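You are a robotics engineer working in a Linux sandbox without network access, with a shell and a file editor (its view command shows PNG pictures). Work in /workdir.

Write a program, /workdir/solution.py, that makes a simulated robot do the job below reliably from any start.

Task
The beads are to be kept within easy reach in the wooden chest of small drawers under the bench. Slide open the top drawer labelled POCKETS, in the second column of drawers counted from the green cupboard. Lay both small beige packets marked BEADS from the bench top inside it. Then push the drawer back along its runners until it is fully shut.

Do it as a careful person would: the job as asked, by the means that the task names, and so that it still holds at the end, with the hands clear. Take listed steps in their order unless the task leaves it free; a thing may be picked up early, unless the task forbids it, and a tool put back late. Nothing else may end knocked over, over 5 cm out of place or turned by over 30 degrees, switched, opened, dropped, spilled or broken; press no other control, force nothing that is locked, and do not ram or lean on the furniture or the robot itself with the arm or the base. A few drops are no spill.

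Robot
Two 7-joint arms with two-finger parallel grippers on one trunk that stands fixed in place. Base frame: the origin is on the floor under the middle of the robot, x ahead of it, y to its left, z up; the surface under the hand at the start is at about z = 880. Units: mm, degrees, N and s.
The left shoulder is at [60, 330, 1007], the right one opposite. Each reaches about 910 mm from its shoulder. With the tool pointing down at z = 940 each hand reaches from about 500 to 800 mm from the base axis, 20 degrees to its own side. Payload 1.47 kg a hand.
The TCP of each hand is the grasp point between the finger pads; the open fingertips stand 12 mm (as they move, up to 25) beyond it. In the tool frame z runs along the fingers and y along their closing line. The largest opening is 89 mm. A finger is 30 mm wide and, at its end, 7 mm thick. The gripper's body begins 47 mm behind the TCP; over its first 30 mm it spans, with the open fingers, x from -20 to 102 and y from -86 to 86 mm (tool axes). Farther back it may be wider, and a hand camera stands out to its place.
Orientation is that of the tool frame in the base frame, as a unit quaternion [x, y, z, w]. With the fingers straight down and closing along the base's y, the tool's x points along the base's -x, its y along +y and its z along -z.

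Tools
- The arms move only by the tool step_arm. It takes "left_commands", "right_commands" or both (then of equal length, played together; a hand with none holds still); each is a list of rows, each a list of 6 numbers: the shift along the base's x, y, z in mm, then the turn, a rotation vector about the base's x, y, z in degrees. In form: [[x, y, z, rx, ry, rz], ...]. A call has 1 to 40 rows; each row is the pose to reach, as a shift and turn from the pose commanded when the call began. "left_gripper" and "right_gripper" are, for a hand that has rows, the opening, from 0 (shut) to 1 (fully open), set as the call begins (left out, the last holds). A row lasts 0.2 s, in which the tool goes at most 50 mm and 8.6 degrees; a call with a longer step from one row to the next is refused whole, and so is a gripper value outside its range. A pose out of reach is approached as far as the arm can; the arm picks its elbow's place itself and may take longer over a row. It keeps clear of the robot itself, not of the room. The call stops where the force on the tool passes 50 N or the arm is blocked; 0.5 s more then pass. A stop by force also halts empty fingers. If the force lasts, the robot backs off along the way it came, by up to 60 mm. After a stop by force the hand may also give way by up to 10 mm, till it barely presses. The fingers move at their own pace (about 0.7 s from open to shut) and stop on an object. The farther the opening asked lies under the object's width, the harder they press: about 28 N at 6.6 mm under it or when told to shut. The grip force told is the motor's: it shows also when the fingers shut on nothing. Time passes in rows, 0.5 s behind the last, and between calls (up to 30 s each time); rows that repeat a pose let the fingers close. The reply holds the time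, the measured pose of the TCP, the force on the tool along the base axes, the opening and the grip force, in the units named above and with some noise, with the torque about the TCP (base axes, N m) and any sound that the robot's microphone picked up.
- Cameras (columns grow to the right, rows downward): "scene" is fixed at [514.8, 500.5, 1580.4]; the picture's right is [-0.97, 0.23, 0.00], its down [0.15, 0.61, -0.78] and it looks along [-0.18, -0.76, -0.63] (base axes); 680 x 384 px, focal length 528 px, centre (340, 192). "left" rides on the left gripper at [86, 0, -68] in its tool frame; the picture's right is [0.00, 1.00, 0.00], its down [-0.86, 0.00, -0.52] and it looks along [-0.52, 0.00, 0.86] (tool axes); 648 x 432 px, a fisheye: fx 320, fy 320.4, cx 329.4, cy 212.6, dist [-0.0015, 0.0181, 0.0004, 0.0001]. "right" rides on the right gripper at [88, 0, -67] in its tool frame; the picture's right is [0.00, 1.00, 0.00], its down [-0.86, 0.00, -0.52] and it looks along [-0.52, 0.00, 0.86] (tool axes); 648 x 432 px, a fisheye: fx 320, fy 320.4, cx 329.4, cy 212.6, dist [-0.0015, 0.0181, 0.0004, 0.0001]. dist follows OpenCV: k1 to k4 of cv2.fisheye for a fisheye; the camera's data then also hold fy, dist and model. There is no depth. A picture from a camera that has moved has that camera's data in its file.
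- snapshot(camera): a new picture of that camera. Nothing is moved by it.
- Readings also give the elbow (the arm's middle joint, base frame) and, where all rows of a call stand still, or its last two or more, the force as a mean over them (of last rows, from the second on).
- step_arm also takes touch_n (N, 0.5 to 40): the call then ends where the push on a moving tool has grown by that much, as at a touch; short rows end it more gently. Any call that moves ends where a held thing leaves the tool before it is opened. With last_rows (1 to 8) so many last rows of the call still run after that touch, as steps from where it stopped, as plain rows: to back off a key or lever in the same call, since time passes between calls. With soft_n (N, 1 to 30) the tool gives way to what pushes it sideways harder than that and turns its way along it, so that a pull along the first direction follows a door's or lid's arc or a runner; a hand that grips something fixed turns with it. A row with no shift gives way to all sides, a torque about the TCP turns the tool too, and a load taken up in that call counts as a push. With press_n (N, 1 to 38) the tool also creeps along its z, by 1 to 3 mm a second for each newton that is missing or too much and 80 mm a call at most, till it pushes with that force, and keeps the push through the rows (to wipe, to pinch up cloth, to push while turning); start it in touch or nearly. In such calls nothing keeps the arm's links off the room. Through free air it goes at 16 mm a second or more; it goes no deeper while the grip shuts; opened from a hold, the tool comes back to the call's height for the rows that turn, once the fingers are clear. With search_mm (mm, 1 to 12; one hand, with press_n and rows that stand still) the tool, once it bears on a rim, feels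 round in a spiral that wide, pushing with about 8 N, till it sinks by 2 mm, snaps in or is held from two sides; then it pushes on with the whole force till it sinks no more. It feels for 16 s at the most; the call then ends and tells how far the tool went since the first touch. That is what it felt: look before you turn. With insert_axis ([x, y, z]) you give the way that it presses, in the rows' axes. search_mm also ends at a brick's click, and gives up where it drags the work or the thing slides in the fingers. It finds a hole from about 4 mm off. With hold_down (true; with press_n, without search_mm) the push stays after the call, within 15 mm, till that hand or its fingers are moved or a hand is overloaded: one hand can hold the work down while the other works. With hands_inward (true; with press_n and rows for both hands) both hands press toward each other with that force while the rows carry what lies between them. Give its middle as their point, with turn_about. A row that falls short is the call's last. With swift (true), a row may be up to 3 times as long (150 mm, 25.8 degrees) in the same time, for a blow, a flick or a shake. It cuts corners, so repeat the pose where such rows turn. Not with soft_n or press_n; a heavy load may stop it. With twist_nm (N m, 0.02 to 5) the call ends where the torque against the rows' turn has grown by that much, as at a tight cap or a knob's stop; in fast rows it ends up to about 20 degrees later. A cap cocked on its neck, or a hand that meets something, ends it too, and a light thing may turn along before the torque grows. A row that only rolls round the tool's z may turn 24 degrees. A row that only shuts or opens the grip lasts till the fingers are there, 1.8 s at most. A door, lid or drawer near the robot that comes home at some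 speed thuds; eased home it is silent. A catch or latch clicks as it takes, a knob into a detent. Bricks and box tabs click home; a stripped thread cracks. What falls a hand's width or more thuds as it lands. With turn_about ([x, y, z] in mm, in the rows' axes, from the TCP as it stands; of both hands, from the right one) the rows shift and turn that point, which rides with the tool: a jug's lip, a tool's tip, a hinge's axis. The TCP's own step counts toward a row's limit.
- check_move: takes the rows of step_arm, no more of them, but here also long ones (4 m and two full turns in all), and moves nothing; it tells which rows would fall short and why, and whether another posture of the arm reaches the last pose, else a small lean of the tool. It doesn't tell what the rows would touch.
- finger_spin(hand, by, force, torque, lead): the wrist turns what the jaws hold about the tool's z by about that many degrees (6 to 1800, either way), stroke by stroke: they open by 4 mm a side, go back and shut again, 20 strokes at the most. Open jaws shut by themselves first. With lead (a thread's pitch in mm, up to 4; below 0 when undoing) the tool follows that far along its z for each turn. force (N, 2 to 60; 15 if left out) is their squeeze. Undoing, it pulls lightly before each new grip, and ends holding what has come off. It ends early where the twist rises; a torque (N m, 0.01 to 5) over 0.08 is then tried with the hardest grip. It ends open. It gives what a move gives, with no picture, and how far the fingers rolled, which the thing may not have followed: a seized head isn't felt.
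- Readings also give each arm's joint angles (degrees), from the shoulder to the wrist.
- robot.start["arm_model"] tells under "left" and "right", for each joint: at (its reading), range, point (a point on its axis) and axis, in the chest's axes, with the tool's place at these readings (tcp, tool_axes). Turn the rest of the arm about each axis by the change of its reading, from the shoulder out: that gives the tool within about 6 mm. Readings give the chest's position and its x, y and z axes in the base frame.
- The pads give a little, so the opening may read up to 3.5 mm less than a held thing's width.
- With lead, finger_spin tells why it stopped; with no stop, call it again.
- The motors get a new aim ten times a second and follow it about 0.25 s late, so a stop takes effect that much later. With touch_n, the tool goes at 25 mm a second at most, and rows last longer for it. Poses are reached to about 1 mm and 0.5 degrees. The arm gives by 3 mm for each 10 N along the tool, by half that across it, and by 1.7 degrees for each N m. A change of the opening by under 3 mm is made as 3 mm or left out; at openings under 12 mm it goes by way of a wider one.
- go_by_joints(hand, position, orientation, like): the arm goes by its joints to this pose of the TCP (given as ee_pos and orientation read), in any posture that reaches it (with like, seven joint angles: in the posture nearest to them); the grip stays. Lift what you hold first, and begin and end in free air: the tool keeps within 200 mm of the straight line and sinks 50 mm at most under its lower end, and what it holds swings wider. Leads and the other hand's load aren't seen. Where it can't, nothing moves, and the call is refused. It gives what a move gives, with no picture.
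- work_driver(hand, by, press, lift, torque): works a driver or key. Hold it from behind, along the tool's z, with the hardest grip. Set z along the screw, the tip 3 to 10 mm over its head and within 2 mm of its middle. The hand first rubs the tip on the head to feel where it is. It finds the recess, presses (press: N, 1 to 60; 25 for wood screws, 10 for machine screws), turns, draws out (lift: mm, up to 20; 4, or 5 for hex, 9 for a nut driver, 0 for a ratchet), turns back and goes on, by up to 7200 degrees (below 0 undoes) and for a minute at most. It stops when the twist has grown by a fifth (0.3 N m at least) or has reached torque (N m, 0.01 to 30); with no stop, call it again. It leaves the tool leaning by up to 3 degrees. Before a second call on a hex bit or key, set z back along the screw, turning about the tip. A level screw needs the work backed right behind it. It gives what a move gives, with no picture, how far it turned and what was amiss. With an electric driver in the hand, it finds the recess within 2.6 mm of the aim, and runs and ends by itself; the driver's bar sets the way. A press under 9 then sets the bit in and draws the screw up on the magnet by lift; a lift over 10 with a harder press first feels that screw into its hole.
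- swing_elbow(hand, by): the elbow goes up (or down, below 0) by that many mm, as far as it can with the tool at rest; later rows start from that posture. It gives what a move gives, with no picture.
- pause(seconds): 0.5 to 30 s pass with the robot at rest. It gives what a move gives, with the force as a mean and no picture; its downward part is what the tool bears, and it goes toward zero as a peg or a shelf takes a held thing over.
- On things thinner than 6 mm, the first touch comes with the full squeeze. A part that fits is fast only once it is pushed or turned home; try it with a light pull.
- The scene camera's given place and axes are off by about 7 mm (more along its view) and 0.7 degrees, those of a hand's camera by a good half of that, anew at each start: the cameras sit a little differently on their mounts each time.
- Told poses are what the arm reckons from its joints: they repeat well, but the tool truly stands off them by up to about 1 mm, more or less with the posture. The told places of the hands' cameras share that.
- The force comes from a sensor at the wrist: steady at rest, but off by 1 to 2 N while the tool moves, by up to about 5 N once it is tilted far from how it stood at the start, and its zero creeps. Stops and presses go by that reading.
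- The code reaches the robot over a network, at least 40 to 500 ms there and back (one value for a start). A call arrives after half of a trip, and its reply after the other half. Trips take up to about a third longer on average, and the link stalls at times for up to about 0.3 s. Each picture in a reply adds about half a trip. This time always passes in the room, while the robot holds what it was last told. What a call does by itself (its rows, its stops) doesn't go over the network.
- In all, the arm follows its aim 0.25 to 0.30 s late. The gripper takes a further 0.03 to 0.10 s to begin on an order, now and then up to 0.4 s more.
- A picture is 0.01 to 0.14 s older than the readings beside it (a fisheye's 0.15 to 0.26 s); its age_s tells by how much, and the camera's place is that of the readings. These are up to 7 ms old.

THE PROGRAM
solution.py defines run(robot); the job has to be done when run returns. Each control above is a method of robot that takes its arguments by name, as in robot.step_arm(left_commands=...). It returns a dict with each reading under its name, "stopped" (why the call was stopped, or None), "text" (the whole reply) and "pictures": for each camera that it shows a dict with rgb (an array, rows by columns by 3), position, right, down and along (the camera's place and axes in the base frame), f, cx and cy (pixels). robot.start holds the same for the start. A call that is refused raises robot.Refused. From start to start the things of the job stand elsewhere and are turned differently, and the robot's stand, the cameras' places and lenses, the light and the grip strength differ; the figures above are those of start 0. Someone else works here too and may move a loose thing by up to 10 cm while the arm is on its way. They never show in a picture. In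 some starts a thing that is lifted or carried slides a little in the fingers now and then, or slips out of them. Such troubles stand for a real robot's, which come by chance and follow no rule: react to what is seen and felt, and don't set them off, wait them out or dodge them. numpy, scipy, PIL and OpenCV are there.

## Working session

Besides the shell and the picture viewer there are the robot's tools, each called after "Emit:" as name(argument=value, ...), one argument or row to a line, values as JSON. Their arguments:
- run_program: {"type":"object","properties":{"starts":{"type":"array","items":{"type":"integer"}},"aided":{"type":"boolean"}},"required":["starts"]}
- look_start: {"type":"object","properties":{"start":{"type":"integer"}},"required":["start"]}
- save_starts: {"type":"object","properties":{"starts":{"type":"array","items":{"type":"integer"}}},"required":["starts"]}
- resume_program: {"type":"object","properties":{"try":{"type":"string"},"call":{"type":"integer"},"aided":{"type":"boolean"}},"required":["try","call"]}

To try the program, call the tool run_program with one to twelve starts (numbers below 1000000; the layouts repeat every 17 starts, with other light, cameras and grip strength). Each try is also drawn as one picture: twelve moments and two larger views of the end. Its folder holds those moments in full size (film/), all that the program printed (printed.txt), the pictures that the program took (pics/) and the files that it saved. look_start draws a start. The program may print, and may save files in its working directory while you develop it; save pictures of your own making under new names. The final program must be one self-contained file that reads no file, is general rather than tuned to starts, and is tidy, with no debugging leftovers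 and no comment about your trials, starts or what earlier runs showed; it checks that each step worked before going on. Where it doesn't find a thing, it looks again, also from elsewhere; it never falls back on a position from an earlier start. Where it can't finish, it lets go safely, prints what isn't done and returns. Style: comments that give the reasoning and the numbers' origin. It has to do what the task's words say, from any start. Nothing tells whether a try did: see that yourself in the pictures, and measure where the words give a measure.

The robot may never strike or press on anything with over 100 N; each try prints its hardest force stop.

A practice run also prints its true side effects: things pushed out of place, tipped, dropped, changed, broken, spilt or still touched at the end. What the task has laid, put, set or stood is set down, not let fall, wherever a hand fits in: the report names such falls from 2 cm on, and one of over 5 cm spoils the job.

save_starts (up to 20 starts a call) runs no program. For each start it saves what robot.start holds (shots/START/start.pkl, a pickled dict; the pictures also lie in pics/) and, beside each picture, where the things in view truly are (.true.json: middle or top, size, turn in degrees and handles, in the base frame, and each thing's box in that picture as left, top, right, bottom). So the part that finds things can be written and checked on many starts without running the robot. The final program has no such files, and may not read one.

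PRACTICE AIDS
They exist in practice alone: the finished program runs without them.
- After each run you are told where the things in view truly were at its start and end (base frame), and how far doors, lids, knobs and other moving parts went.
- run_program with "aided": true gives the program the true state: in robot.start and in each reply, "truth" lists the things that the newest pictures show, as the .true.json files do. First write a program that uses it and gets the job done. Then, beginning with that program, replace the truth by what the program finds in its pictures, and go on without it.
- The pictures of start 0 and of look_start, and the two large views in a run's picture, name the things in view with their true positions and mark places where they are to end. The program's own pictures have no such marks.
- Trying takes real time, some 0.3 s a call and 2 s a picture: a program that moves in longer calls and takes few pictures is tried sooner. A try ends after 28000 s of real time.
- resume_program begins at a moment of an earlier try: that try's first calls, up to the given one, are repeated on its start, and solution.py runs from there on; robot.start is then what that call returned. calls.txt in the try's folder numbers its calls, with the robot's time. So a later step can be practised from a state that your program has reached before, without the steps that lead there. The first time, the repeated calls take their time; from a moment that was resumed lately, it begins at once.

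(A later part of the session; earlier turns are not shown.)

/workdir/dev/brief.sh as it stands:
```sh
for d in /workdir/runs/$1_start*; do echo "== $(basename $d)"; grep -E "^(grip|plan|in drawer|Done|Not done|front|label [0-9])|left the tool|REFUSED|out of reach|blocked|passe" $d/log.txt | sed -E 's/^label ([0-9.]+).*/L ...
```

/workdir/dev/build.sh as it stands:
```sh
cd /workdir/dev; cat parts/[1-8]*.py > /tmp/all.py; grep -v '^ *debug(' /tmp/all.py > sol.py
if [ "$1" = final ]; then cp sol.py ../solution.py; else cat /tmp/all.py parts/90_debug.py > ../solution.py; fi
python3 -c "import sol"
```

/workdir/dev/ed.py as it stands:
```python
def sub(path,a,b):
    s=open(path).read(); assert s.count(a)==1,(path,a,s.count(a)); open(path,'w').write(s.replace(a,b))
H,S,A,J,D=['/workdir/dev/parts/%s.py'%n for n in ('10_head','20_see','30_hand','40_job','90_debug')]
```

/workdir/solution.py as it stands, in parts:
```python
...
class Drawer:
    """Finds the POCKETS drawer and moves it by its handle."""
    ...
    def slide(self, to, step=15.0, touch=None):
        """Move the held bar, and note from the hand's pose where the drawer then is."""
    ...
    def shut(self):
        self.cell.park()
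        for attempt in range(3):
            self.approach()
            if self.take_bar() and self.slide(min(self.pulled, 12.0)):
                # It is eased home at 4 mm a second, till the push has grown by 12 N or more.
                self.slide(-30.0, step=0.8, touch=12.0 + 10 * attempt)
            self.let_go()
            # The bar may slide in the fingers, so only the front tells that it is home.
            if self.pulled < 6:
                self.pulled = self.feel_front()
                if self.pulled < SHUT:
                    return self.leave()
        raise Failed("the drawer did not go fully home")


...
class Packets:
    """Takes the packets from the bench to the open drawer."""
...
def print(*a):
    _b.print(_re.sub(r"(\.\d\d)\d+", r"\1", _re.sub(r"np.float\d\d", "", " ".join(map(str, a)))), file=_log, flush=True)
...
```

```bash
cd /workdir/dev; sh brief.sh 015 1200; grep -H heard ../runs/015*/log.txt | cut -c1-60; grep -E "w(7[0-9]|8[01])\.|^plan|^packets" ../runs/015_start32/log.txt | sed -E 's/ q\[[^]]*\]//' | cut -c1-150
```

```text
== 015_start20
grip right (1, 0) -51;L0.91;F-2.18;plan 0 0 [ 33. -91.] left ((88.00), 0, 0, 50.0);D1;plan 115 0 [ 166. -282.] right ((-103.99), 0, -12, None);D1;plan 0 0 [  21. -281.] right ((-13.99), 0, 0, -50.0);D2;L0.86;F0.25;DONE;

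== 015_start22
grip right (1, 0) -51;L0.91;F-2.12;plan 90 0 [  94. -275.] right ((-73.99), 0, 0, None);D[];plan 208 2 [79. 55.] left ((100.00), -8, 0, None);plan 150 0 [85. 59.] left ((100.00), -8, -12, None);D[];plan 0 0 [23. 57.] left ((9.99), 0, 0, 50.0);D1;plan 12 0 [  20. -280.] left ((16.00), 0, 12, -50.0);D2;L0.8;F0.14;DONE;

== 015_start32
grip right (1, 0) -51;L0.89;F-0.38;plan 125 1 [ 172. -301.] right ((-17.99), 0, 0, None);plan 125 1 [ 172. -302.] right ((-17.99), 0, 0, None);D[];plan 0 0 [  21. -305.] right ((-107.99), 0, 0, -50.0);D1;plan 90 0 [  62. -134.] left ((-59.00), 0, 0, None);D1;plan 0 0 [  19. -136.] left ((-150.00), 0, 0, 50.0);D2;L0.8;F1.68;L0.9;F0.21;DONE;

../runs/015_start20/log.txt:  [120] 288s r [553.9, 166.2, 74
packets [([170.0, -306.0], 252, (0.87))]
packets [([172.0, -301.0], 252, (0.9))]
plan 125 1 [ 172. -301.] right ((-17.99), 0, 0, None)
packets [([172.0, -302.0], 252, (0.88))]
plan 125 1 [ 172. -302.] right ((-17.99), 0, 0, None)
packets [([171.0, -302.0], 252, (0.85))]
packets [([171.0, -302.0], 252, (0.88))]
  [41] 84s r [681.7, -184.5, 897.9] F[0.0, 0.0, 0.3] w79.2/11
  [42] 86s r [681.0, -184.0, 930.0] F[0.2, 0.2, -0.4] w79.2/11
  [43] 88s r [529.8, -184.6, 930.2] F[-0.1, 0.1, -0.4] w79.2/11
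  [44] 89s r [530.1, -184.5, 919.5] F[0.1, 0.1, -0.3] w79.2/11
  [45] 92s r [530.3, -184.3, 900.0] F[-0.2, 0.0, -0.4] w79.2/11 stopped in row 16 (right hand): TOUCH
packets [([62.0, -134.0], 211, (0.9)), ([21.0, -305.0], 252, (0.88))]
plan 0 0 [  21. -305.] right ((-107.99), 0, 0, -50.0)
packets [([20.0, -303.0], 252, (0.88))]
packets [([21.0, -302.0], 252, (0.8))]
plan 90 0 [  62. -134.] left ((-59.00), 0, 0, None)
packets [([60.0, -135.0], 210, (0.86))]
packets [([60.0, -134.0], 210, (0.84))]
  [93] 178s l [570.7, -17.0, 898.0] F[-0.3, 0.4, 1.7] w79.2/12
  [94] 180s l [570.1, -16.4, 929.4] F[0.2, -0.2, -0.6] w79.2/11
  [95] 181s l [529.7, -16.3, 930.1] F[0.2, -0.3, -0.6] w79.2/12
  [96] 182s l [530.4, -16.6, 919.6] F[0.0, -0.2, 0.0] w79.2/12
  [97] 186s l [530.9, -16.7, 898.2] F[0.0, 0.0, 0.9] w79.2/12 stopped in row 17 (left hand): TOUCH
packets [([19.0, -136.0], 210, (0.85))]
plan 0 0 [  19. -136.] left ((-150.00), 0, 0, 50.0)
packets [([19.0, -134.0], 210, (0.89))]
packets [([20.0, -133.0], 209, (0.83))]
```

```bash
cd /workdir/runs; tail -34 015_start32/log.txt | sed -E 's/ q\[[^]]*\]//' | cut -c1-160; grep -B4 -A7 heard 015_start20/log.txt | sed -E 's/ q\[[^]]*\]//' | cut -c1-160
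```

```text
  [143] 272s r [235.6, 117.6, 751.3] F[2.3, 1.2, 0.5] w9.6/23
  [144] 277s r [485.5, 116.9, 747.0] F[-5.4, -3.1, 2.5] w9.6/23
pulled 16.24
  [145] 286s r [508.1, 119.0, 744.3] F[-15.8, -5.5, 3.1] w9.6/23
  [146] 289s r [513.5, 120.6, 741.1] F[0.2, 0.0, 0.3] w9.1/23 stopped in row 13 (right hand): TOUCH
pulled -11.67
  [147] 290s r [513.4, 120.7, 741.1] F[5.0, -5.3, 10.0] w9.1/23
  [148] 292s r [512.6, 121.1, 741.4] F[-2.0, 1.0, -0.3] w28.3/0
  [149] 294s r [480.6, 120.2, 748.5] F[-0.2, -0.3, 0.6] w28.1/0
  [151] 296s r [488.9, 119.3, 754.9] F[0.0, 0.0, 0.3] w28.1/0
  [152] 302s r [507.2, 118.6, 743.6] F[-0.4, -0.2, 0.6] w28.1/0 stopped in row 24 (right hand): TOUCH
front felt 1.68
  [153] 304s r [388.1, 118.1, 812.5] F[0.3, -0.2, 0.2] w28.1/0
  [155] snap right
label 0.9 [ 28.3   1.  776.5]
label at [ 28.3   1.  776.5]
  [156] 307s r [473.7, 118.9, 762.7] F[-0.1, -0.1, 0.3] w28.1/0
  [157] 310s r [500.0, 118.7, 747.3] F[0.1, -0.1, 0.4] w28.1/0
  [158] 312s r [500.6, 118.4, 747.9] F[1.3, 0.2, 1.8] w9.6/23
  [159] 312s r [500.6, 118.4, 747.9] F[1.0, -0.5, 2.6] w9.6/23
pulled 1.13
  [160] 321s r [513.5, 122.5, 741.0] F[-19.6, -2.9, 0.7] w9.6/23
pulled -11.65
  [161] 323s r [513.5, 122.5, 740.9] F[0.2, -1.9, 4.3] w9.1/23
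  [162] 324s r [513.1, 122.6, 740.9] F[-1.8, 0.5, -0.6] w28.3/0
  [163] 326s r [489.3, 119.0, 754.3] F[0.0, -0.2, 0.2] w28.1/0
  [164] 332s r [508.7, 119.2, 742.9] F[-0.4, 0.1, 0.6] w28.1/0 stopped in row 26 (right hand): TOUCH
front felt 0.21
  [165] 334s r [388.9, 118.6, 812.7] F[0.1, -0.1, 0.2] w28.1/0
  [166] 337s r [388.2, 18.4, 1020.2] F[0.2, 0.0, 0.2] w28.1/0
  [167] 338s r [388.7, 17.7, 1020.2] F[0.1, 0.1, 0.5] w28.1/0
  [169] 343s r [248.9, -659.6, 1060.2] F[0.4, 0.2, 0.4] w28.1/0
  [170] 344s r [249.2, -659.1, 1060.2] F[0.3, 0.0, 0.5] w28.1/0
Done: both packets were seen in the POCKETS drawer, and it was felt to be shut.
  [117] 273s r [284.4, 166.3, 751.3] F[-0.4, 0.2, -0.2] w27.6/0
  [118] 275s r [284.8, 166.3, 751.7] F[1.8, 0.2, 1.8] w9.7/28
  [119] 280s r [536.4, 166.1, 747.3] F[-6.2, -5.8, 3.3] w9.7/28
pulled 15.77
  [120] 288s r [553.9, 166.2, 747.1] F[-0.1, -3.5, 1.9] w9.7/28 heard: thud stopped in row 31 (right hand): TOUCH
pulled -1.71
  [121] 289s r [553.9, 166.2, 747.1] F[0.7, -1.5, 0.1] w9.7/28
  [122] 290s r [553.9, 166.2, 747.1] F[0.0, -0.6, -0.5] w28.3/0
  [123] 292s r [540.3, 167.3, 754.8] F[0.1, -0.1, -0.3] w28.3/0
  [124] 298s r [559.1, 167.8, 742.9] F[-0.2, -0.3, -0.3] w28.3/0 stopped in row 25 (right hand): TOUCH
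front felt 0.25
  [125] 301s r [438.8, 166.8, 813.2] F[0.0, 0.2, -0.2] w28.3/0
```

```bash
cd /workdir/runs; for d in 01[1-5]_*; do echo -n "$d: "; grep -B1 "^pulled" $d/log.txt | grep -v '^--' | sed -E 's/.*(F\[[^]]*\]) w[0-9.]+(\/[0-9]+).*/\1\2/; s/pulled //' | tr '\n' ' ' | cut -c1-150; echo; done | grep -v '^$'
```

```text
011_start12: F[3.8, -6.5, -5.2]/28 269.22 F[-2.5, 4.0, 3.6]/28 22.64 F[0.7, 1.2, 1.5]/28 -2.31 
011_start15: F[6.8, -2.3, 6.1]/27 269.30 F[-7.4, -4.5, 4.7]/27 25.86 F[2.6, 2.1, 0.8]/27 -3.93 
011_start2: F[6.1, 4.2, 2.3]/22 269.41 F[-8.6, -4.2, 4.3]/23 24.84 F[0.4, 2.0, 1.3]/22 -6.32 
012_start0: F[3.5, -1.1, 4.0]/28 271.31 F[-7.2, 2.5, -0.2]/28 22.23 F[-2.7, 1.2, -0.9]/28 -2.73 
012_start1: F[7.4, 0.2, 6.0]/25 268.77 F[-6.6, -0.7, 6.5]/26 26.97 F[0.5, 2.5, 4.4]/26 -1.46 
012_start11: F[4.7, -5.7, 0.2]/28 270.20 F[-4.6, 5.4, 1.8]/28 23.48 F[-0.4, 0.6, 0.1]/28 -2.11 
012_start13: F[4.9, -3.6, 2.1]/29 272.30 F[-4.8, 1.0, 2.2]/28 23.80 F[-0.3, -1.1, 1.1]/28 -1.96 
012_start14: F[4.4, -0.7, 2.2]/19 270.78 F[-4.2, -3.1, 2.8]/20 23.97 F[2.5, 1.2, 0.7]/20 -5.97 
012_start3: F[6.3, -2.8, 3.3]/28 269.21 F[-4.8, -0.9, 2.0]/28 25.05 F[-0.2, -0.1, 0.8]/28 -1.56 
012_start5: F[5.9, 2.0, 3.3]/23 269.81 F[-5.5, -3.1, 3.2]/23 24.43 F[2.2, 1.9, 0.9]/23 -2.06 
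012_start6: F[3.9, 7.3, -6.3]/22 269.24 F[-5.2, -4.5, 1.6]/22 22.75 F[-0.6, -0.6, 0.9]/22 -0.84 
013_start10: F[5.7, -4.5, 6.7]/28 269.63 F[-6.4, 0.5, 2.3]/28 25.51 F[-1.0, 2.1, 1.2]/28 -1.51 
013_start16: F[4.2, -0.3, 4.8]/28 271.10 F[-6.1, -1.5, 1.6]/28 25.11 F[-1.8, 1.0, 0.3]/28 -1.97 
013_start3: F[6.4, -2.2, 3.5]/28 268.95 F[-4.7, -1.6, 2.5]/28 25.56 F[0.2, 1.3, 0.7]/28 -1.24 
013_start4: F[4.3, 4.8, 2.6]/28 271.83 F[-6.0, -3.0, 3.4]/28 23.70 F[-2.7, -0.4, 2.9]/28 -1.62 
013_start7: F[7.1, 3.5, 3.3]/20 269.44 F[-6.0, -3.1, 4.1]/20 24.93 F[0.4, -0.1, 0.8]/21 -11.70 
013_start8: F[5.4, 1.3, 3.6]/28 272.65 F[-2.9, -5.0, 1.9]/28 24.02 F[2.9, -0.8, -0.2]/28 -2.49 
013_start9: F[7.6, -2.1, 3.8]/28 267.39 F[-7.3, -4.1, 2.3]/28 26.14 F[0.7, -0.4, -0.5]/28 -1.54 
014_start20: F[5.4, 3.0, 0.9]/28 270.11 F[-6.5, -5.0, 3.5]/28 24.12 F[0.1, -1.0, 0.8]/28 -0.87 
014_start21: F[5.5, 0.8, 2.1]/28 270.07 F[-4.6, -2.8, 2.7]/28 24.19 F[0.2, -0.3, 1.5]/28 -2.21 
015_start20: F[6.2, 5.0, 2.2]/28 270.80 F[-6.2, -5.8, 3.3]/28 15.77 F[-0.1, -3.5, 1.9]/28 -1.71 
015_start22: F[7.0, -2.2, 7.6]/28 270.06 F[-4.2, -3.3, 6.8]/27 17.18 F[3.0, 1.4, 3.6]/27 -1.61 
015_start32: F[5.3, 0.6, 3.8]/23 270.13 F[-5.4, -3.1, 2.5]/23 16.24 F[0.2, 0.0, 0.3]/23 -11.67 F[1.0, -0.5, 2.6]/23 1.13 F[-19.6, -2.9, 0.7]/23 -11.65 
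```

```bash
cd /workdir/dev; python3 - <<'E'
from ed import *
sub(J,'''                # It is eased home at 4 mm a second, till the push has grown by 12 N or more.
                self.slide(-30.0, step=0.8, touch=12.0 + 10 * attempt)
''','''                # It is eased home at 4 mm a second, till the push has grown by 8 N. More is
                # asked only if that fails, as from 16 N on the bar slides in the fingers.
                self.slide(-10.0 * (1 + attempt), step=0.8, touch=8.0 + 12 * attempt)
''')
E
cat > faults.py <<'E'


import os
_n = int(os.getcwd().split("start")[-1])
def _fail(obj, name, times, value, after=0):
    orig, c = (obj[name] if isinstance(obj, dict) else getattr(obj, name)), [0]
    def f(*a, **k):
        c[0] += 1
        if after < c[0] <= after + times:
            print("FAULT", name); return value
        return orig(*a, **k)
    if isinstance(obj, dict): obj[name] = f
    else: setattr(obj, name, f)
if _n == 34:
    _fail(globals(), "find_label", 2, None)
if _n in (45, 47):
    _fail(globals(), "find_column", 99 if _n == 47 else 2, None)
if _n == 35:   # first carry is aimed onto the side wall
    _way, _lay, _st = Packets.way, Packets.lay, [0]
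    def lay(s, t):
        _st[0] += 1
        return _lay(s, t._replace(slot=t.slot * 2.0) if _st[0] == 1 else t)
    Packets.lay = lay
    _tb, _c = Drawer.take_bar, [0]
    def take_bar(s):
        _c[0] += 1
        return _tb(s) and _c[0] not in (1, 3)
    Drawer.take_bar = take_bar
if _n == 46:
    _fail(globals(), "find_packets", 999, [])
E
sh build.sh; cat faults.py >> ../solution.py
```

```text
(no output)
```

Emit:
run_program(
  starts=[34,35,45,46,47],
)

```text
start 34: the program ran to its end; ended at 54 s after 24 calls; force stops 0; side effects: none; picture: runs/016_start34/film.png
truly, at the start (base frame, mm): pockets drawer middle [724.0, -415.0, 732.0], slid to 0.0 (shut 0.0, open 328.0); sealed beads packet middle [571.0, -325.0, 889.0], turned -169.0 degrees; sealed beads packet middle [513.0, -420.0, 889.0], turned -121.0 degrees; stiff felt sleeve middle [325.0, -651.0, 882.0], turned -135.0 degrees; heat press power key middle [615.0, -516.0, 967.0], slid to -0.0 (shut 0.0, open 3.0); heat press heat dial middle [686.0, -587.0, 975.0], turned to 60.0 degrees (shut 0.0, open 120.0); stiff felt sleeve middle [170.0, -806.0, 882.0], turned -135.0 degrees; wax drawer middle [540.0, -599.0, 732.0], slid to 0.0 (shut 0.0, open 328.0)
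truly, at the end (base frame, mm): pockets drawer middle [724.0, -415.0, 732.0], slid to 0.0 (shut 0.0, open 328.0); sealed beads packet middle [571.0, -325.0, 889.0], turned -169.0 degrees; sealed beads packet middle [513.0, -420.0, 889.0], turned -121.0 degrees; stiff felt sleeve middle [325.0, -651.0, 882.0], turned -135.0 degrees; stiff felt sleeve middle [170.0, -806.0, 882.0], turned -135.0 degrees; heat press power key middle [615.0, -516.0, 967.0], slid to -0.0 (shut 0.0, open 3.0); wax drawer middle [540.0, -599.0, 732.0], slid to 0.0 (shut 0.0, open 328.0); heat press heat dial middle [686.0, -587.0, 975.0], turned to 60.0 degrees (shut 0.0, open 120.0)
truly, parts that move: pockets drawer slides from 0 (shut) to 328 (open) mm: 0 at the start, 0 to 0 on the way, 0 at the end; heat press power key slides from 0 (shut) to 3 (open) mm: -0 at the start, -0 to -0 on the way, -0 at the end; heat press heat dial turns from 0 (shut) to 120 (open) degrees: 60 at the start, 60 to 60 on the way, 60 at the end; wax drawer slides from 0 (shut) to 328 (open) mm: 0 at the start, 0 to 0 on the way, 0 at the end; collars drawer slides from 0 (shut) to 328 (open) mm: 0 at the start, 0 to 0 on the way, 0 at the end; hooks drawer slides from 0 (shut) to 328 (open) mm: 0 at the start, 0 to 0 on the way, 0 at the end; polish drawer slides from 0 (shut) to 328 (open) mm: 0 at the start, 0 to 0 on the way, 0 at the end; chalk drawer slides from 0 (shut) to 328 (open) mm: 0 at the start, 0 to 0 on the way, 0 at the end

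start 35: the program ran to its end; ended at 513 s after 260 calls; force stops 0; side effects: packet was dropped, not set down; picture: runs/016_start35/film.png
truly, at the start (base frame, mm): pockets drawer middle [755.0, 219.0, 732.0], slid to 0.0 (shut 0.0, open 328.0); sealed beads packet middle [661.0, 236.0, 889.0], turned -131.0 degrees; sealed beads packet middle [596.0, -79.0, 889.0], turned 73.0 degrees; stiff felt sleeve middle [640.0, -230.0, 882.0], turned -90.0 degrees; transfer film middle [640.0, 590.0, 880.0], turned -90.0 degrees; heat press heat dial middle [850.0, 70.0, 975.0], turned to 60.0 degrees (shut 0.0, open 120.0)
truly, at the end (base frame, mm): pockets drawer middle [755.0, 219.0, 732.0], slid to 0.0 (shut 0.0, open 328.0); sealed beads packet middle [708.0, 273.0, 718.0], turned -90.0 degrees; sealed beads packet middle [724.0, 204.0, 708.0], turned -77.0 degrees; transfer film middle [640.0, 690.0, 880.0], turned -90.0 degrees; transfer film middle [640.0, 590.0, 880.0], turned -90.0 degrees; dusty loafer middle [640.0, -780.0, 922.0], turned 180.0 degrees; snap fastener middle [620.0, 820.0, 883.0], turned 180.0 degrees
truly, parts that move: pockets drawer slides from 0 (shut) to 328 (open) mm: 0 at the start, 0 to 269 on the way, 0 at the end; heat press heat dial turns from 0 (shut) to 120 (open) degrees: 60 at the start, 60 to 60 on the way, 60 at the end; wax drawer slides from 0 (shut) to 328 (open) mm: 0 at the start, 0 to 0 on the way, 0 at the end; collars drawer slides from 0 (shut) to 328 (open) mm: 0 at the start, 0 to 0 on the way, 0 at the end; hooks drawer slides from 0 (shut) to 328 (open) mm: 0 at the start, 0 to 0 on the way, 0 at the end; polish drawer slides from 0 (shut) to 328 (open) mm: 0 at the start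, 0 to 0 on the way, 0 at the end; chalk drawer slides from 0 (shut) to 328 (open) mm: 0 at the start, 0 to 0 on the way, 0 at the end; cuffs drawer slides from 0 (shut) to 328 (open) mm: 0 at the start, 0 to 0 on the way, 0 at the end

start 45: the program ran to its end; ended at 276 s after 120 calls; force stops 0; side effects: none; picture: runs/016_start45/film.png
truly, at the start (base frame, mm): pockets drawer middle [618.0, -450.0, 732.0], slid to 0.0 (shut 0.0, open 328.0); sealed beads packet middle [360.0, -445.0, 889.0], turned 74.0 degrees; sealed beads packet middle [287.0, -520.0, 889.0], turned 129.0 degrees; heat press power key middle [509.0, -552.0, 967.0], slid to -0.0 (shut 0.0, open 3.0); heat press heat dial middle [580.0, -622.0, 975.0], turned to 60.0 degrees (shut 0.0, open 120.0); heat press platen middle [756.0, -502.0, 1139.0], turned to 0.0 degrees (shut 42.0, open 0.0); stiff felt sleeve middle [219.0, -686.0, 882.0], turned -135.0 degrees; wax drawer middle [434.0, -634.0, 732.0], slid to 0.0 (shut 0.0, open 328.0)
truly, at the end (base frame, mm): pockets drawer middle [618.0, -450.0, 732.0], slid to 0.0 (shut 0.0, open 328.0); stiff felt sleeve middle [219.0, -686.0, 882.0], turned -135.0 degrees; heat press power key middle [509.0, -552.0, 967.0], slid to -0.0 (shut 0.0, open 3.0); stiff felt sleeve middle [64.0, -841.0, 882.0], turned -135.0 degrees; heat press heat dial middle [580.0, -622.0, 975.0], turned to 60.0 degrees (shut 0.0, open 120.0); wax drawer middle [434.0, -634.0, 732.0], slid to 0.0 (shut 0.0, open 328.0)
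truly, parts that move: pockets drawer slides from 0 (shut) to 328 (open) mm: 0 at the start, 0 to 270.4 on the way, 0 at the end; heat press power key slides from 0 (shut) to 3 (open) mm: -0 at the start, -0 to -0 on the way, -0 at the end; heat press heat dial turns from 0 (shut) to 120 (open) degrees: 60 at the start, 60 to 60 on the way, 60 at the end; heat press platen turns from 42 (shut) to 0 (open) degrees: 0 at the start, 0 to 0 on the way, 0 at the end; wax drawer slides from 0 (shut) to 328 (open) mm: 0 at the start, 0 to 0 on the way, 0 at the end; collars drawer slides from 0 (shut) to 328 (open) mm: 0 at the start, 0 to 0 on the way, 0 at the end; hooks drawer slides from 0 (shut) to 328 (open) mm: 0 at the start, 0 to 0 on the way, 0 at the end; chalk drawer slides from 0 (shut) to 328 (open) mm: 0 at the start, 0 to 0 on the way, 0 at the end

start 46: the program ran to its end; ended at 129 s after 66 calls; force stops 0; side effects: none; picture: runs/016_start46/film.png
truly, at the start (base frame, mm): pockets drawer middle [618.0, -450.0, 732.0], slid to 0.0 (shut 0.0, open 328.0); sealed beads packet middle [513.0, -298.0, 889.0], turned 49.0 degrees; sealed beads packet middle [352.0, -501.0, 889.0], turned 36.0 degrees; heat press power key middle [509.0, -552.0, 967.0], slid to -0.0 (shut 0.0, open 3.0); heat press heat dial middle [580.0, -622.0, 975.0], turned to 60.0 degrees (shut 0.0, open 120.0); heat press platen middle [756.0, -502.0, 1139.0], turned to 0.0 degrees (shut 42.0, open 0.0); stiff felt sleeve middle [219.0, -686.0, 882.0], turned -135.0 degrees; heat press middle [742.0, -573.0, 960.0], turned -135.0 degrees; wax drawer middle [434.0, -634.0, 732.0], slid to 0.0 (shut 0.0, open 328.0)
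truly, at the end (base frame, mm): pockets drawer middle [618.0, -450.0, 732.0], slid to 0.0 (shut 0.0, open 328.0); sealed beads packet middle [513.0, -298.0, 889.0], turned 49.0 degrees; sealed beads packet middle [352.0, -501.0, 889.0], turned 36.0 degrees; stiff felt sleeve middle [219.0, -686.0, 882.0], turned -135.0 degrees; heat press power key middle [509.0, -552.0, 967.0], slid to -0.0 (shut 0.0, open 3.0); stiff felt sleeve middle [64.0, -841.0, 882.0], turned -135.0 degrees; heat press heat dial middle [580.0, -622.0, 975.0], turned to 60.0 degrees (shut 0.0, open 120.0); wax drawer middle [434.0, -634.0, 732.0], slid to 0.0 (shut 0.0, open 328.0)
truly, parts that move: pockets drawer slides from 0 (shut) to 328 (open) mm: 0 at the start, 0 to 269.8 on the way, 0 at the end; heat press power key slides from 0 (shut) to 3 (open) mm: -0 at the start, -0 to -0 on the way, -0 at the end; heat press heat dial turns from 0 (shut) to 120 (open) degrees: 60 at the start, 60 to 60 on the way, 60 at the end; heat press platen turns from 42 (shut) to 0 (open) degrees: 0 at the start, 0 to 0 on the way, 0 at the end; wax drawer slides from 0 (shut) to 328 (open) mm: 0 at the start, 0 to 0 on the way, 0 at the end; collars drawer slides from 0 (shut) to 328 (open) mm: 0 at the start, 0 to 0 on the way, 0 at the end; hooks drawer slides from 0 (shut) to 328 (open) mm: 0 at the start, 0 to 0 on the way, 0 at the end; chalk drawer slides from 0 (shut) to 328 (open) mm: 0 at the start, 0 to 0 on the way, 0 at the end

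start 47: the program ran to its end; ended at 121 s after 69 calls; force stops 0; side effects: none; picture: runs/016_start47/film.png
truly, at the start (base frame, mm): pockets drawer middle [866.0, -132.0, 732.0], slid to 0.0 (shut 0.0, open 328.0); sealed beads packet middle [726.0, -1.0, 889.0], turned -159.0 degrees; sealed beads packet middle [631.0, -173.0, 889.0], turned -66.0 degrees; stiff felt sleeve middle [467.0, -368.0, 882.0], turned -135.0 degrees; heat press power key middle [757.0, -233.0, 967.0], slid to -0.0 (shut 0.0, open 3.0)
truly, at the end (base frame, mm): pockets drawer middle [866.0, -132.0, 732.0], slid to 0.0 (shut 0.0, open 328.0); sealed beads packet middle [726.0, -1.0, 889.0], turned -159.0 degrees; sealed beads packet middle [631.0, -173.0, 889.0], turned -66.0 degrees; stiff felt sleeve middle [311.0, -523.0, 882.0], turned -135.0 degrees; dusty loafer middle [78.0, -757.0, 922.0], turned 135.0 degrees; shoe buffer power key middle [275.0, -897.0, 908.0], slid to -0.0 (shut 0.0, open 3.0); shoe buffer brush middle [262.0, -1039.0, 1050.0], turned to 0.0 degrees (shut 0.0, open 360.0); stiff felt sleeve middle [467.0, -368.0, 882.0], turned -135.0 degrees
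truly, parts that move: pockets drawer slides from 0 (shut) to 328 (open) mm: 0 at the start, 0 to 0 on the way, 0 at the end; heat press power key slides from 0 (shut) to 3 (open) mm: -0 at the start, -0 to -0 on the way, -0 at the end; shoe buffer brush turns from 0 (shut) to 360 (open) degrees: 0 at the start, 0 to 0 on the way, 0 at the end; shoe buffer power key slides from 0 (shut) to 3 (open) mm: -0 at the start, -0 to -0 on the way, -0 at the end
```

```bash
cd /workdir/runs; cut -c1-220 016_start34/log.txt | tail -22; echo; sed -E 's/ q\[[^]]*\]//' 016_start35/log.txt | grep -vE "snap|^label" | cut -c1-150 | sed -n 12,135p
```

```text
  [1] 3s l [391.0, -0.6, 1142.5] q[39, 0, 6, 88, 0, 92, -135] F[0.0, 0.0, 0.0] w28.0/0
  [2] 5s r [363.2, -528.2, 1083.6] q[-61, -25, 22, 120, 9, 83, 138] F[0.0, 0.0, 0.1] w28.0/0
  [4] 11s l [250.9, 658.6, 1060.1] q[-12, -26, -39, 120, -16, 81, -75] F[0.2, -0.2, 0.2] w28.0/0
  [5] 14s l [250.2, 659.6, 1060.4] q[-48, -20, -10, 121, -3, 78, -87] F[-0.1, -0.1, 0.2] w28.0/0
  [7] 16s r [249.6, -659.3, 1060.1] q[-62, -19, 2, 121, 1, 78, 89] F[0.2, -0.1, 0.4] w28.0/0
  [8] 17s r [249.8, -658.9, 1059.7] q[-62, -19, 2, 121, 1, 78, 89] F[0.3, -0.2, 0.0] w28.0/0
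  [9] check_move right hand would fall short: row 16, 17, 18, 19, 20, 21, 22, 23, 24, 25, 26, 27, 28, 29, 30, 31, 32, 33, 34, 35, 36, 37, 38, 39, 40 (row 16: the arm would meet the robot'
grip left (-1, 0) -43
  [11] 26s l [551.8, -129.0, 1019.0] q[49, 59, -34, 21, 29, 103, -97] F[0.2, 0.1, -0.1] w28.0/0
  [13] 28s l [552.0, -128.7, 1019.7] q[49, 59, -34, 21, 29, 103, -97] F[-0.1, 0.0, -0.1] w28.0/0 left hand out of reach, approached as far as the arm can: row 1 (row 1: the arm is stretched; short by 4.0 mm and 1.0 degre
  [14] 32s l [483.9, -201.8, 812.7] q[38, 51, 26, 112, 26, -47, -121] F[-1.0, -0.7, -1.2] w28.0/0
  [16] snap left
FAULT find_label
  [17] 36s l [539.5, -256.5, 767.7] q[44, 65, 20, 87, 27, -37, -124] F[-1.1, -0.4, -0.8] w28.0/0
  [19] snap left
FAULT find_label
  [20] 40s l [484.3, -201.6, 813.1] q[38, 51, 26, 112, 26, -47, -121] F[-0.9, -0.6, -1.1] w28.0/0
  [21] 44s l [551.5, -132.5, 1016.3] q[54, 55, -38, 32, 31, 98, -99] F[0.1, -0.2, 0.1] w28.0/0 left hand out of reach, approached as far as the arm can: row 8 (row 8: the arm is stretched; short by 4.0 mm and 1.0 degrees
Not done: opening the POCKETS drawer (the left hand did not get there: out of reach).
  [23] 50s l [249.1, 658.8, 1060.2] q[34, -61, -55, 116, -48, 104, -45] F[-0.2, -0.2, 0.2] w28.0/0
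  [24] 53s l [250.3, 659.1, 1060.4] q[-48, -20, -10, 121, -3, 78, -87] F[0.2, 0.2, 0.3] w28.0/0
Not done: laying the BEADS packets in the drawer.

  [16] 34s r [555.8, 221.4, 743.9] F[-0.3, 1.5, 2.0] w27.9/0 stopped in row 24 (right hand): TOUCH
front felt -1.30
  [17] 36s r [551.4, 219.3, 748.2] F[-0.1, 1.3, 2.1] w27.9/0
  [18] 37s r [551.4, 219.2, 748.1] F[-0.3, 1.5, 2.0] w9.7/28
  [19] 38s r [551.4, 219.2, 748.1] F[-0.5, 1.4, 2.0] w9.7/28
  [20] 40s r [551.5, 219.2, 748.1] F[-0.1, 1.2, 2.0] w28.4/0
  [21] 42s r [442.9, 185.0, 810.5] F[0.0, 1.3, 2.0] w28.4/0
  [24] 45s r [526.3, 211.1, 761.7] F[-0.2, 1.3, 2.1] w28.4/0
  [25] 48s r [550.8, 219.4, 747.6] F[-0.1, 1.3, 2.0] w28.4/0
  [26] 49s r [551.6, 219.2, 748.3] F[0.9, 1.4, 3.6] w9.7/29
  [27] 54s r [284.8, 219.1, 753.2] F[6.2, 3.7, 4.4] w9.9/28
pulled 269.50
  [28] 55s r [284.7, 219.1, 753.2] F[0.9, 1.8, 2.0] w9.9/28
  [29] 57s r [284.8, 219.1, 753.2] F[0.1, 1.0, 1.1] w28.4/0
  [30] 58s r [251.3, 202.5, 798.7] F[0.0, 1.2, 1.2] w28.4/0
  [31] 61s r [250.6, 103.2, 1020.2] F[-0.4, 0.1, 0.2] w28.4/0
  [32] 63s r [252.4, 102.6, 1020.0] F[-0.1, -0.1, 0.1] w28.4/0
  [34] 68s r [250.1, -659.5, 1060.4] F[0.1, 0.0, 0.1] w28.4/0
  [35] 71s r [250.0, -659.1, 1059.8] F[-0.1, 0.0, 0.1] w28.4/0
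packets [([101.0, 12.0], 228, (0.88)), ([37.0, -306.0], 73, (0.78))]
packets [([34.0, -302.0], 73, (0.91)), ([95.0, 11.0], 229, (0.89))]
plan 0 0 [  34. -302.] right ((73.0), 0, 0, -50.0)
  [37] 79s r [594.4, -79.6, 1005.1] F[-0.1, 0.2, 0.2] w66.4/0
packets [([35.0, -299.0], 73, (0.88))]
  [40] 82s r [595.6, -76.9, 945.6] F[-0.2, 0.2, 0.4] w66.4/0
packets [([35.0, -300.0], 73, (0.81))]
  [43] 85s r [595.1, -78.4, 936.9] F[-0.3, 0.1, 0.2] w66.4/0
  [44] 88s r [595.0, -78.5, 905.1] F[-0.2, 0.1, 0.1] w66.4/0
  [45] 90s r [595.4, -78.8, 906.0] F[-0.1, 0.2, 0.3] w49.3/21
  [46] 92s r [595.8, -78.0, 937.5] F[-0.2, 0.0, -0.4] w49.3/20
  [47] 93s r [580.4, -79.1, 937.4] F[-0.2, 0.2, -0.5] w49.3/20
  [48] 96s r [560.1, 151.2, 936.4] F[-0.2, 0.1, 0.1] w49.3/21
  [49] 98s r [438.7, 121.5, 936.8] F[-0.3, 0.0, -0.5] w49.3/20
  [50] 103s r [438.9, 121.2, 829.8] F[0.0, 0.0, -0.6] w49.3/20 stopped in row 25 (right hand): TOUCH
  [51] 107s r [532.2, 144.8, 937.7] F[-0.1, 0.5, 0.3] w43.6/0 stopped in row 16 (right hand): the held thing left the tool
  [52] 108s r [532.5, 144.8, 938.1] F[-0.1, 0.2, 0.3] w59.6/0
  [53] 109s r [532.5, 144.8, 938.0] F[-0.1, 0.1, 0.4] w59.6/0
  [54] 110s r [532.0, 144.8, 1000.0] F[-0.3, -0.1, 0.3] w59.6/0
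  [56] 115s r [414.4, 221.0, 1050.3] F[0.2, 0.7, 0.9] w88.9/0
in drawer [([-103.5, -13.0], 284, (0.92))]
  [60] 122s r [250.1, -659.3, 1060.4] F[0.1, 0.2, 0.0] w88.9/0
  [61] 125s r [250.0, -659.0, 1060.0] F[-0.1, 0.1, 0.2] w88.9/0
  [62] check_move left hand would fall short: row 25, 26, 27, 28, 29, 30, 31, 32, 33 (row 25: joint 7 at its end (1 is at the shoulder); short by 7.0 
plan 112 0 [95. 11.] left ((139.0), 0, -12, None)
  [64] 129s l [637.5, 246.9, 998.3] F[-0.2, -0.7, -0.2] w88.9/0
packets [([99.0, 13.0], 229, (0.93))]
  [67] 132s l [651.1, 242.0, 940.3] F[0.3, -0.3, -0.1] w88.9/0
packets [([99.0, 13.0], 229, (0.88))]
  [70] 136s l [637.4, 248.2, 998.4] F[0.1, -0.3, -0.5] w88.9/0
plan 130 0 [99. 13.] left ((-40.99), 0, 22, None)
  [72] 141s l [630.0, 258.5, 996.0] F[0.2, 0.0, -0.1] w88.9/0
  [73] 143s l [627.6, 261.9, 995.5] F[-0.1, -0.1, -0.1] w88.9/0
packets [([102.0, 15.0], 228, (0.86))]
  [76] 147s l [648.2, 249.0, 939.7] F[0.2, -0.5, -0.1] w88.9/0
packets [([101.0, 15.0], 228, (0.84))]
  [79] 150s l [648.8, 247.2, 932.3] F[0.0, -0.7, -0.1] w88.9/0
  [80] 153s l [658.0, 239.5, 902.6] F[0.5, -0.6, -0.4] w88.9/0
  [81] 155s l [657.7, 239.3, 902.8] F[0.1, -0.6, -0.3] w78.8/17
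  [82] 157s l [657.9, 239.7, 934.7] F[0.4, -0.6, -0.5] w78.8/17
  [83] 158s l [579.2, 239.5, 934.5] F[0.0, -0.4, -1.0] w78.3/16
  [84] 159s l [579.6, 238.9, 924.0] F[0.2, -0.7, -0.7] w78.3/17
  [85] 162s l [580.4, 238.9, 910.8] F[0.0, -0.4, 0.1] w78.8/17 stopped in row 12 (left hand): TOUCH
  [86] 164s l [580.4, 238.9, 910.8] F[0.4, -0.7, -0.1] w88.9/0
  [87] 165s l [579.7, 239.5, 934.2] F[-0.2, -0.6, -0.3] w88.9/0
  [88] 166s l [579.7, 239.9, 999.8] F[0.2, -0.7, -0.3] w88.9/0
  [90] 168s l [413.7, 221.8, 1050.3] F[0.3, -0.2, -0.7] w88.9/0
in drawer [([-105.5, -13.0], 284, (0.93))]
  [94] 172s l [600.1, 221.3, 1051.0] F[0.5, -0.5, -0.2] w88.9/0
packets [([24.0, 17.0], 228, (0.9))]
plan 170 0 [24. 17.] left ((-132.0), 0, 0, 50.0)
  [98] 181s l [584.2, 237.7, 1005.4] F[-0.5, -0.3, -0.4] w66.0/0
packets [([24.0, 14.0], 228, (0.93))]
  [101] 185s l [584.0, 235.3, 944.8] F[0.1, -0.5, 0.1] w66.0/0
packets [([23.0, 14.0], 228, (0.9))]
  [104] 188s l [583.4, 236.1, 938.1] F[-0.1, -0.8, -0.6] w66.0/0
  [105] 191s l [582.9, 236.1, 905.5] F[0.5, -0.3, -0.2] w66.0/0
  [106] 192s l [582.9, 236.1, 905.9] F[0.6, -0.2, 0.0] w49.3/20
  [107] 194s l [583.3, 236.1, 937.2] F[0.2, 0.0, -1.2] w49.3/17
  [108] 195s l [579.9, 236.2, 937.7] F[0.1, -0.5, -0.7] w49.3/18
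  [109] 198s l [559.6, 235.9, 937.6] F[0.4, -0.6, -1.0] w49.3/17
  [110] 199s l [438.8, 271.6, 938.0] F[0.2, -0.4, -0.8] w49.3/18
  [111] 208s l [438.8, 271.5, 750.4] F[0.1, -0.7, -1.0] w49.3/18 stopped in row 39 (left hand): TOUCH
  [112] 215s l [583.3, 235.7, 938.2] F[0.3, -0.3, -0.4] w49.3/17
  [113] 219s l [583.5, 235.6, 914.7] F[-0.2, -0.4, 0.3] w49.3/18 stopped in row 18 (left hand): TOUCH
  [114] 221s l [583.5, 235.6, 914.7] F[-0.1, -0.6, -0.1] w59.6/0
  [115] 222s l [583.0, 235.6, 937.6] F[0.4, -0.1, -0.7] w59.6/0
  [116] 223s l [582.9, 235.8, 1000.0] F[-0.1, 0.1, -0.8] w59.6/0
  [118] 228s l [413.5, 221.9, 1049.4] F[0.3, 0.0, 0.2] w88.4/0
in drawer [([-105.5, -13.0], 284, (0.94))]
  [122] 232s l [600.1, 222.1, 1049.4] F[-0.1, -0.2, 0.1] w88.4/0
packets [([24.0, 17.0], 228, (0.9))]
plan 170 0 [24. 17.] left ((48.00), 0, 0, 50.0)
  [126] 239s l [584.6, 239.1, 1005.3] F[0.4, -0.6, -0.1] w65.6/0
packets [([22.0, 16.0], 228, (0.92))]
  [129] 242s l [581.8, 238.1, 945.0] F[0.8, -0.1, -0.2] w65.6/0
packets [([22.0, 16.0], 228, (0.88))]
  [132] 245s l [582.3, 238.0, 937.6] F[0.3, -0.4, -0.1] w65.6/0
  [133] 248s l [582.5, 238.2, 905.3] F[0.5, -0.2, -0.1] w65.6/0
  [134] 250s l [582.4, 238.1, 905.5] F[0.1, -0.4, -0.2] w49.3/22
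  [135] 251s l [582.4, 238.0, 937.5] F[0.3, -0.3, -0.8] w49.3/21
  [136] 252s l [579.8, 237.7, 936.7] F[0.4, -0.4, -1.5] w49.3/21
  [137] 257s l [560.3, 237.2, 937.3] F[0.8, -0.3, -0.8] w49.3/21
  [138] 259s l [438.8, 272.0, 936.9] F[0.5, -0.5, -0.9] w49.3/21
  [139] 268s l [439.5, 271.9, 747.9] F[-0.1, -0.4, -0.2] w49.3/20 stopped in row 39 (left hand): TOUCH
  [140] 276s l [578.9, 238.0, 937.6] F[0.2, -0.4, -0.8] w49.3/21
  [141] 278s l [582.1, 237.9, 937.3] F[0.3, 0.0, -1.0] w49.3/21
  [142] 282s l [582.5, 237.6, 913.1] F[-0.1, -0.3, -0.4] w49.3/21 stopped in row 18 (left hand): TOUCH
  [143] 283s l [582.5, 237.6, 913.1] F[0.0, -0.2, -0.7] w60.5/0
  [144] 284s l [582.6, 237.8, 937.8] F[0.2, -0.4, -1.0] w60.5/0
  [145] 286s l [582.0, 237.4, 999.7] F[0.3, -0.3, -0.4] w60.5/0
  [147] 288s l [413.2, 221.8, 1049.6] F[0.0, -0.2, -0.9] w88.9/0
in drawer [([-105.5, -13.0], 284, (0.92))]
  [151] 292s l [600.5, 222.2, 1050.2] F[0.5, -0.4, -0.3] w88.9/0
packets [([22.0, 18.0], 228, (0.87))]
plan 218 0 [22. 18.] left ((-132.0), 8, 0, 50.0)
  [155] 301s l [570.9, 250.1, 1009.1] F[0.4, -0.3, -0.6] w66.0/0
packets [([22.0, 15.0], 228, (0.88))]
  [158] 304s l [576.0, 241.3, 949.2] F[-0.1, -0.3, -0.2] w66.0/0
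packets [([22.0, 15.0], 228, (0.83))]
  [161] 308s l [577.3, 241.0, 941.7] F[0.0, -0.4, -0.3] w66.0/0
  [162] 311s l [580.3, 238.3, 909.8] F[0.2, 0.0, -0.1] w66.0/0
  [163] 312s l [580.2, 238.4, 910.0] F[0.3, -0.2, 0.1] w49.9/26
  [164] 314s l [580.3, 238.2, 941.6] F[0.4, -0.4, -1.2] w49.9/27
  [165] 315s l [580.4, 238.2, 941.3] F[0.3, -0.4, -1.2] w49.9/26
```

```bash
cd /workdir/runs; grep -h "check_move" 016_start34/log.txt | cut -c150-420;  for d in 012_start0 012_start11 011_start12 012_start13 016_start45 016_start46; do echo $d $(grep -h "^grip" $d/log.txt); done; cut -c1-170 016_start45/log.txt | sed -n 1,32p; echo; grep -v snap 016_start46/log.txt | cut -c1-170 | sed -n 22,60p
```

```text
(row 16: the arm would meet the robot'
012_start0 grip right (-1, 0) -25
012_start11 grip left (-1, 0) -44
011_start12 grip left (-1, 0) -44
012_start13 grip left (1, 0) -46
016_start45 grip left (-1, 0) -44
016_start46 grip left (-1, 0) -44
FAULT find_column
  [2] 7s l [250.6, 658.9, 1059.9] q[-4, -30, -44, 120, -20, 82, -71] F[0.1, -0.1, 0.1] w88.7/0
  [3] 10s l [249.9, 659.5, 1059.6] q[-49, -20, -9, 121, -3, 78, -87] F[-0.1, 0.2, 0.0] w88.7/0
  [5] 13s r [250.6, -658.6, 1060.0] q[-58, -19, -1, 121, -1, 78, 91] F[-0.1, 0.1, -0.3] w88.7/0
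  [6] 15s r [250.0, -659.3, 1060.1] q[-58, -19, -1, 121, -1, 78, 91] F[0.0, 0.1, -0.3] w88.7/0
  [7] 20s l [250.0, 659.3, 1059.6] q[-84, -34, 28, 135, -5, 62, 57] F[-0.1, 0.1, -0.2] w88.7/0
  [8] 21s l [249.6, 659.0, 1059.7] q[-86, -33, 31, 133, -6, 64, 65] F[-0.2, 0.1, -0.1] w88.7/0
  [10] snap left
  [11] 28s r [249.8, -659.1, 1060.2] q[-24, -38, -37, 135, -4, 62, -50] F[-0.2, -0.2, 0.0] w88.7/0
  [12] 29s r [249.9, -659.1, 1059.9] q[-21, -38, -40, 133, -3, 64, -57] F[-0.1, 0.1, -0.2] w88.7/0
  [14] snap right
FAULT find_column
  [16] 34s l [250.2, 659.3, 1060.6] q[-84, -21, 20, 121, 7, 78, 53] F[0.1, 0.1, 0.2] w88.7/0
  [17] 36s l [250.1, 659.2, 1060.4] q[-66, -20, 5, 121, 2, 78, 58] F[-0.2, 0.2, 0.2] w88.7/0
  [19] 38s r [249.7, -659.4, 1060.4] q[-21, -23, -32, 121, -12, 80, -48] F[-0.1, -0.1, -0.3] w88.7/0
  [20] 39s r [250.1, -659.7, 1060.2] q[-51, -19, -7, 121, -2, 78, -58] F[-0.2, 0.0, -0.2] w88.7/0
  [21] 44s l [249.9, 659.6, 1060.1] q[-35, -33, -30, 133, 7, 64, -65] F[0.2, 0.2, 0.0] w88.7/0
  [23] snap left
  [24] 51s r [249.8, -659.9, 1060.3] q[-82, -32, 28, 133, -9, 64, 67] F[-0.3, 0.1, -0.1] w88.7/0
  [26] snap right
  [27] 56s l [249.7, 659.2, 1060.2] q[-35, -33, -30, 133, 7, 64, -65] F[0.2, 0.0, 0.1] w27.9/0
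  [28] 59s r [249.8, -659.9, 1060.2] q[-82, -32, 28, 133, -9, 64, 67] F[-0.3, 0.0, -0.4] w27.9/0
  [30] 61s l [250.0, 658.7, 1060.4] q[-36, -21, -20, 121, -7, 79, -53] F[-0.1, 0.1, 0.0] w27.9/0
  [31] 62s l [250.1, 658.6, 1060.0] q[-52, -20, -7, 121, -2, 78, -58] F[-0.1, 0.1, 0.1] w27.9/0
  [33] 64s r [250.1, -659.1, 1060.3] q[-80, -20, 17, 121, 6, 78, 54] F[-0.2, -0.1, -0.3] w27.9/0
  [34] 66s r [249.8, -659.2, 1060.0] q[-66, -20, 5, 121, 2, 78, 58] F[-0.4, 0.1, -0.2] w27.9/0
grip left (-1, 0) -44
  [36] 71s l [468.5, -157.2, 1019.8] q[25, 43, 48, 57, -31, 91, -72] F[0.3, 0.1, 0.2] w27.9/0
  [37] 74s l [396.7, -227.4, 813.2] q[32, 37, 31, 113, -145, 34, 50] F[0.2, 0.2, -0.1] w27.9/0
  [39] snap left
label 0.9 [ 30.    2.4 779.3]
label at [ 39.1   6.2 776.5]

  [22] 49s l [333.9, -19.6, 1020.5] q[37, -7, 14, 116, 2, 71, -85] F[0.0, 0.0, 0.0] w28.4/0
  [23] 50s l [334.4, -20.1, 1020.4] q[54, -6, -2, 115, 0, 71, -83] F[0.1, 0.1, 0.1] w28.4/0
  [25] 54s l [249.6, 660.1, 1060.5] q[12, -38, -53, 119, -29, 87, -56] F[0.3, 0.4, 0.0] w28.4/0
  [26] 56s l [249.7, 659.6, 1059.9] q[-50, -20, -8, 121, -3, 78, -81] F[0.0, 0.1, 0.1] w28.4/0
FAULT find_packets
packets []
FAULT find_packets
packets []
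  [28] 60s r [508.6, -340.6, 1050.2] q[-24, -21, 28, 128, -12, 54, 54] F[-0.2, -0.5, 0.2] w88.4/0
FAULT find_packets
packets []
  [32] 64s r [329.3, -515.7, 1050.1] q[-27, -51, -3, 152, -11, 55, 20] F[-0.2, -0.5, -0.3] w88.4/0
FAULT find_packets
packets []
  [36] 68s r [686.8, -165.8, 1050.8] q[-4, 31, 39, 72, -45, 80, 83] F[0.1, -0.5, 0.7] w88.4/0
FAULT find_packets
packets []
  [40] 74s r [150.9, -690.6, 1049.7] q[-37, -49, -36, 143, -21, 56, -15] F[-0.3, -0.6, 0.3] w88.4/0
FAULT find_packets
packets []
Not done: laying both BEADS packets in the drawer (fewer than two were seen in the drawer, and none is seen on the bench).
  [44] 77s r [250.4, -659.3, 1060.4] q[-21, -23, -32, 121, -12, 80, -19] F[-0.3, -1.1, 0.2] w88.4/0
  [45] 79s r [249.8, -658.9, 1059.4] q[-58, -19, -2, 121, 0, 78, -30] F[0.0, 0.0, -0.2] w88.4/0
  [46] 83s l [334.7, -20.8, 1020.6] q[-12, -12, 58, 114, 11, 73, -93] F[0.2, 0.1, 0.4] w28.4/0
  [47] 86s l [263.3, -90.2, 800.5] q[-60, -20, 133, 154, 13, -18, -70] F[-0.5, -0.3, -1.1] w28.4/0
label 0.86 [-240.2   -1.8  775.8]
label at [-241.1   -2.5  776.5]
  [50] 88s l [274.3, -102.7, 775.7] q[-72, -26, 142, 150, 6, -22, -64] F[-0.7, -0.3, -1.0] w28.4/0
  [51] 90s l [286.7, -115.0, 750.9] q[-81, -31, 151, 145, 7, -24, -66] F[-0.8, -0.3, -0.7] w28.4/0
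  [52] 92s l [287.7, -115.4, 751.2] q[-81, -31, 151, 145, 8, -24, -65] F[1.0, -0.5, -0.6] w10.0/28
  [53] 96s l [465.1, -292.9, 746.8] q[-97, -69, 150, 93, 10, -31, -62] F[-2.8, 8.1, 0.5] w9.6/28
pulled 15.70
  [54] 102s l [477.9, -305.8, 746.5] q[-99, -71, 149, 88, 9, -28, -60] F[0.3, 0.5, -0.7] w9.6/28 heard: thud stopped in row 28 (left hand): TOUCH
pulled -2.46
  [55] 103s l [477.9, -305.9, 746.5] q[-99, -71, 149, 88, 9, -28, -60] F[-2.7, -0.3, 1.0] w9.6/28
  [56] 105s l [479.4, -304.1, 744.4] q[-99, -71, 149, 88, 10, -28, -60] F[-0.9, -0.1, -1.7] w28.4/0
  [57] 106s l [467.9, -294.9, 753.3] q[-97, -68, 149, 93, 9, -30, -60] F[-0.9, -0.2, -1.7] w28.4/0
  [59] 108s l [465.0, -297.2, 755.1] q[-97, -68, 149, 93, 9, -31, -60] F[-0.8, -0.1, -1.6] w28.4/0
  [60] 113s l [478.6, -310.7, 744.0] q[-99, -72, 148, 86, 8, -28, -59] F[-0.9, -0.1, -1.8] w28.4/0 stopped in row 24 (left hand): TOUCH
```

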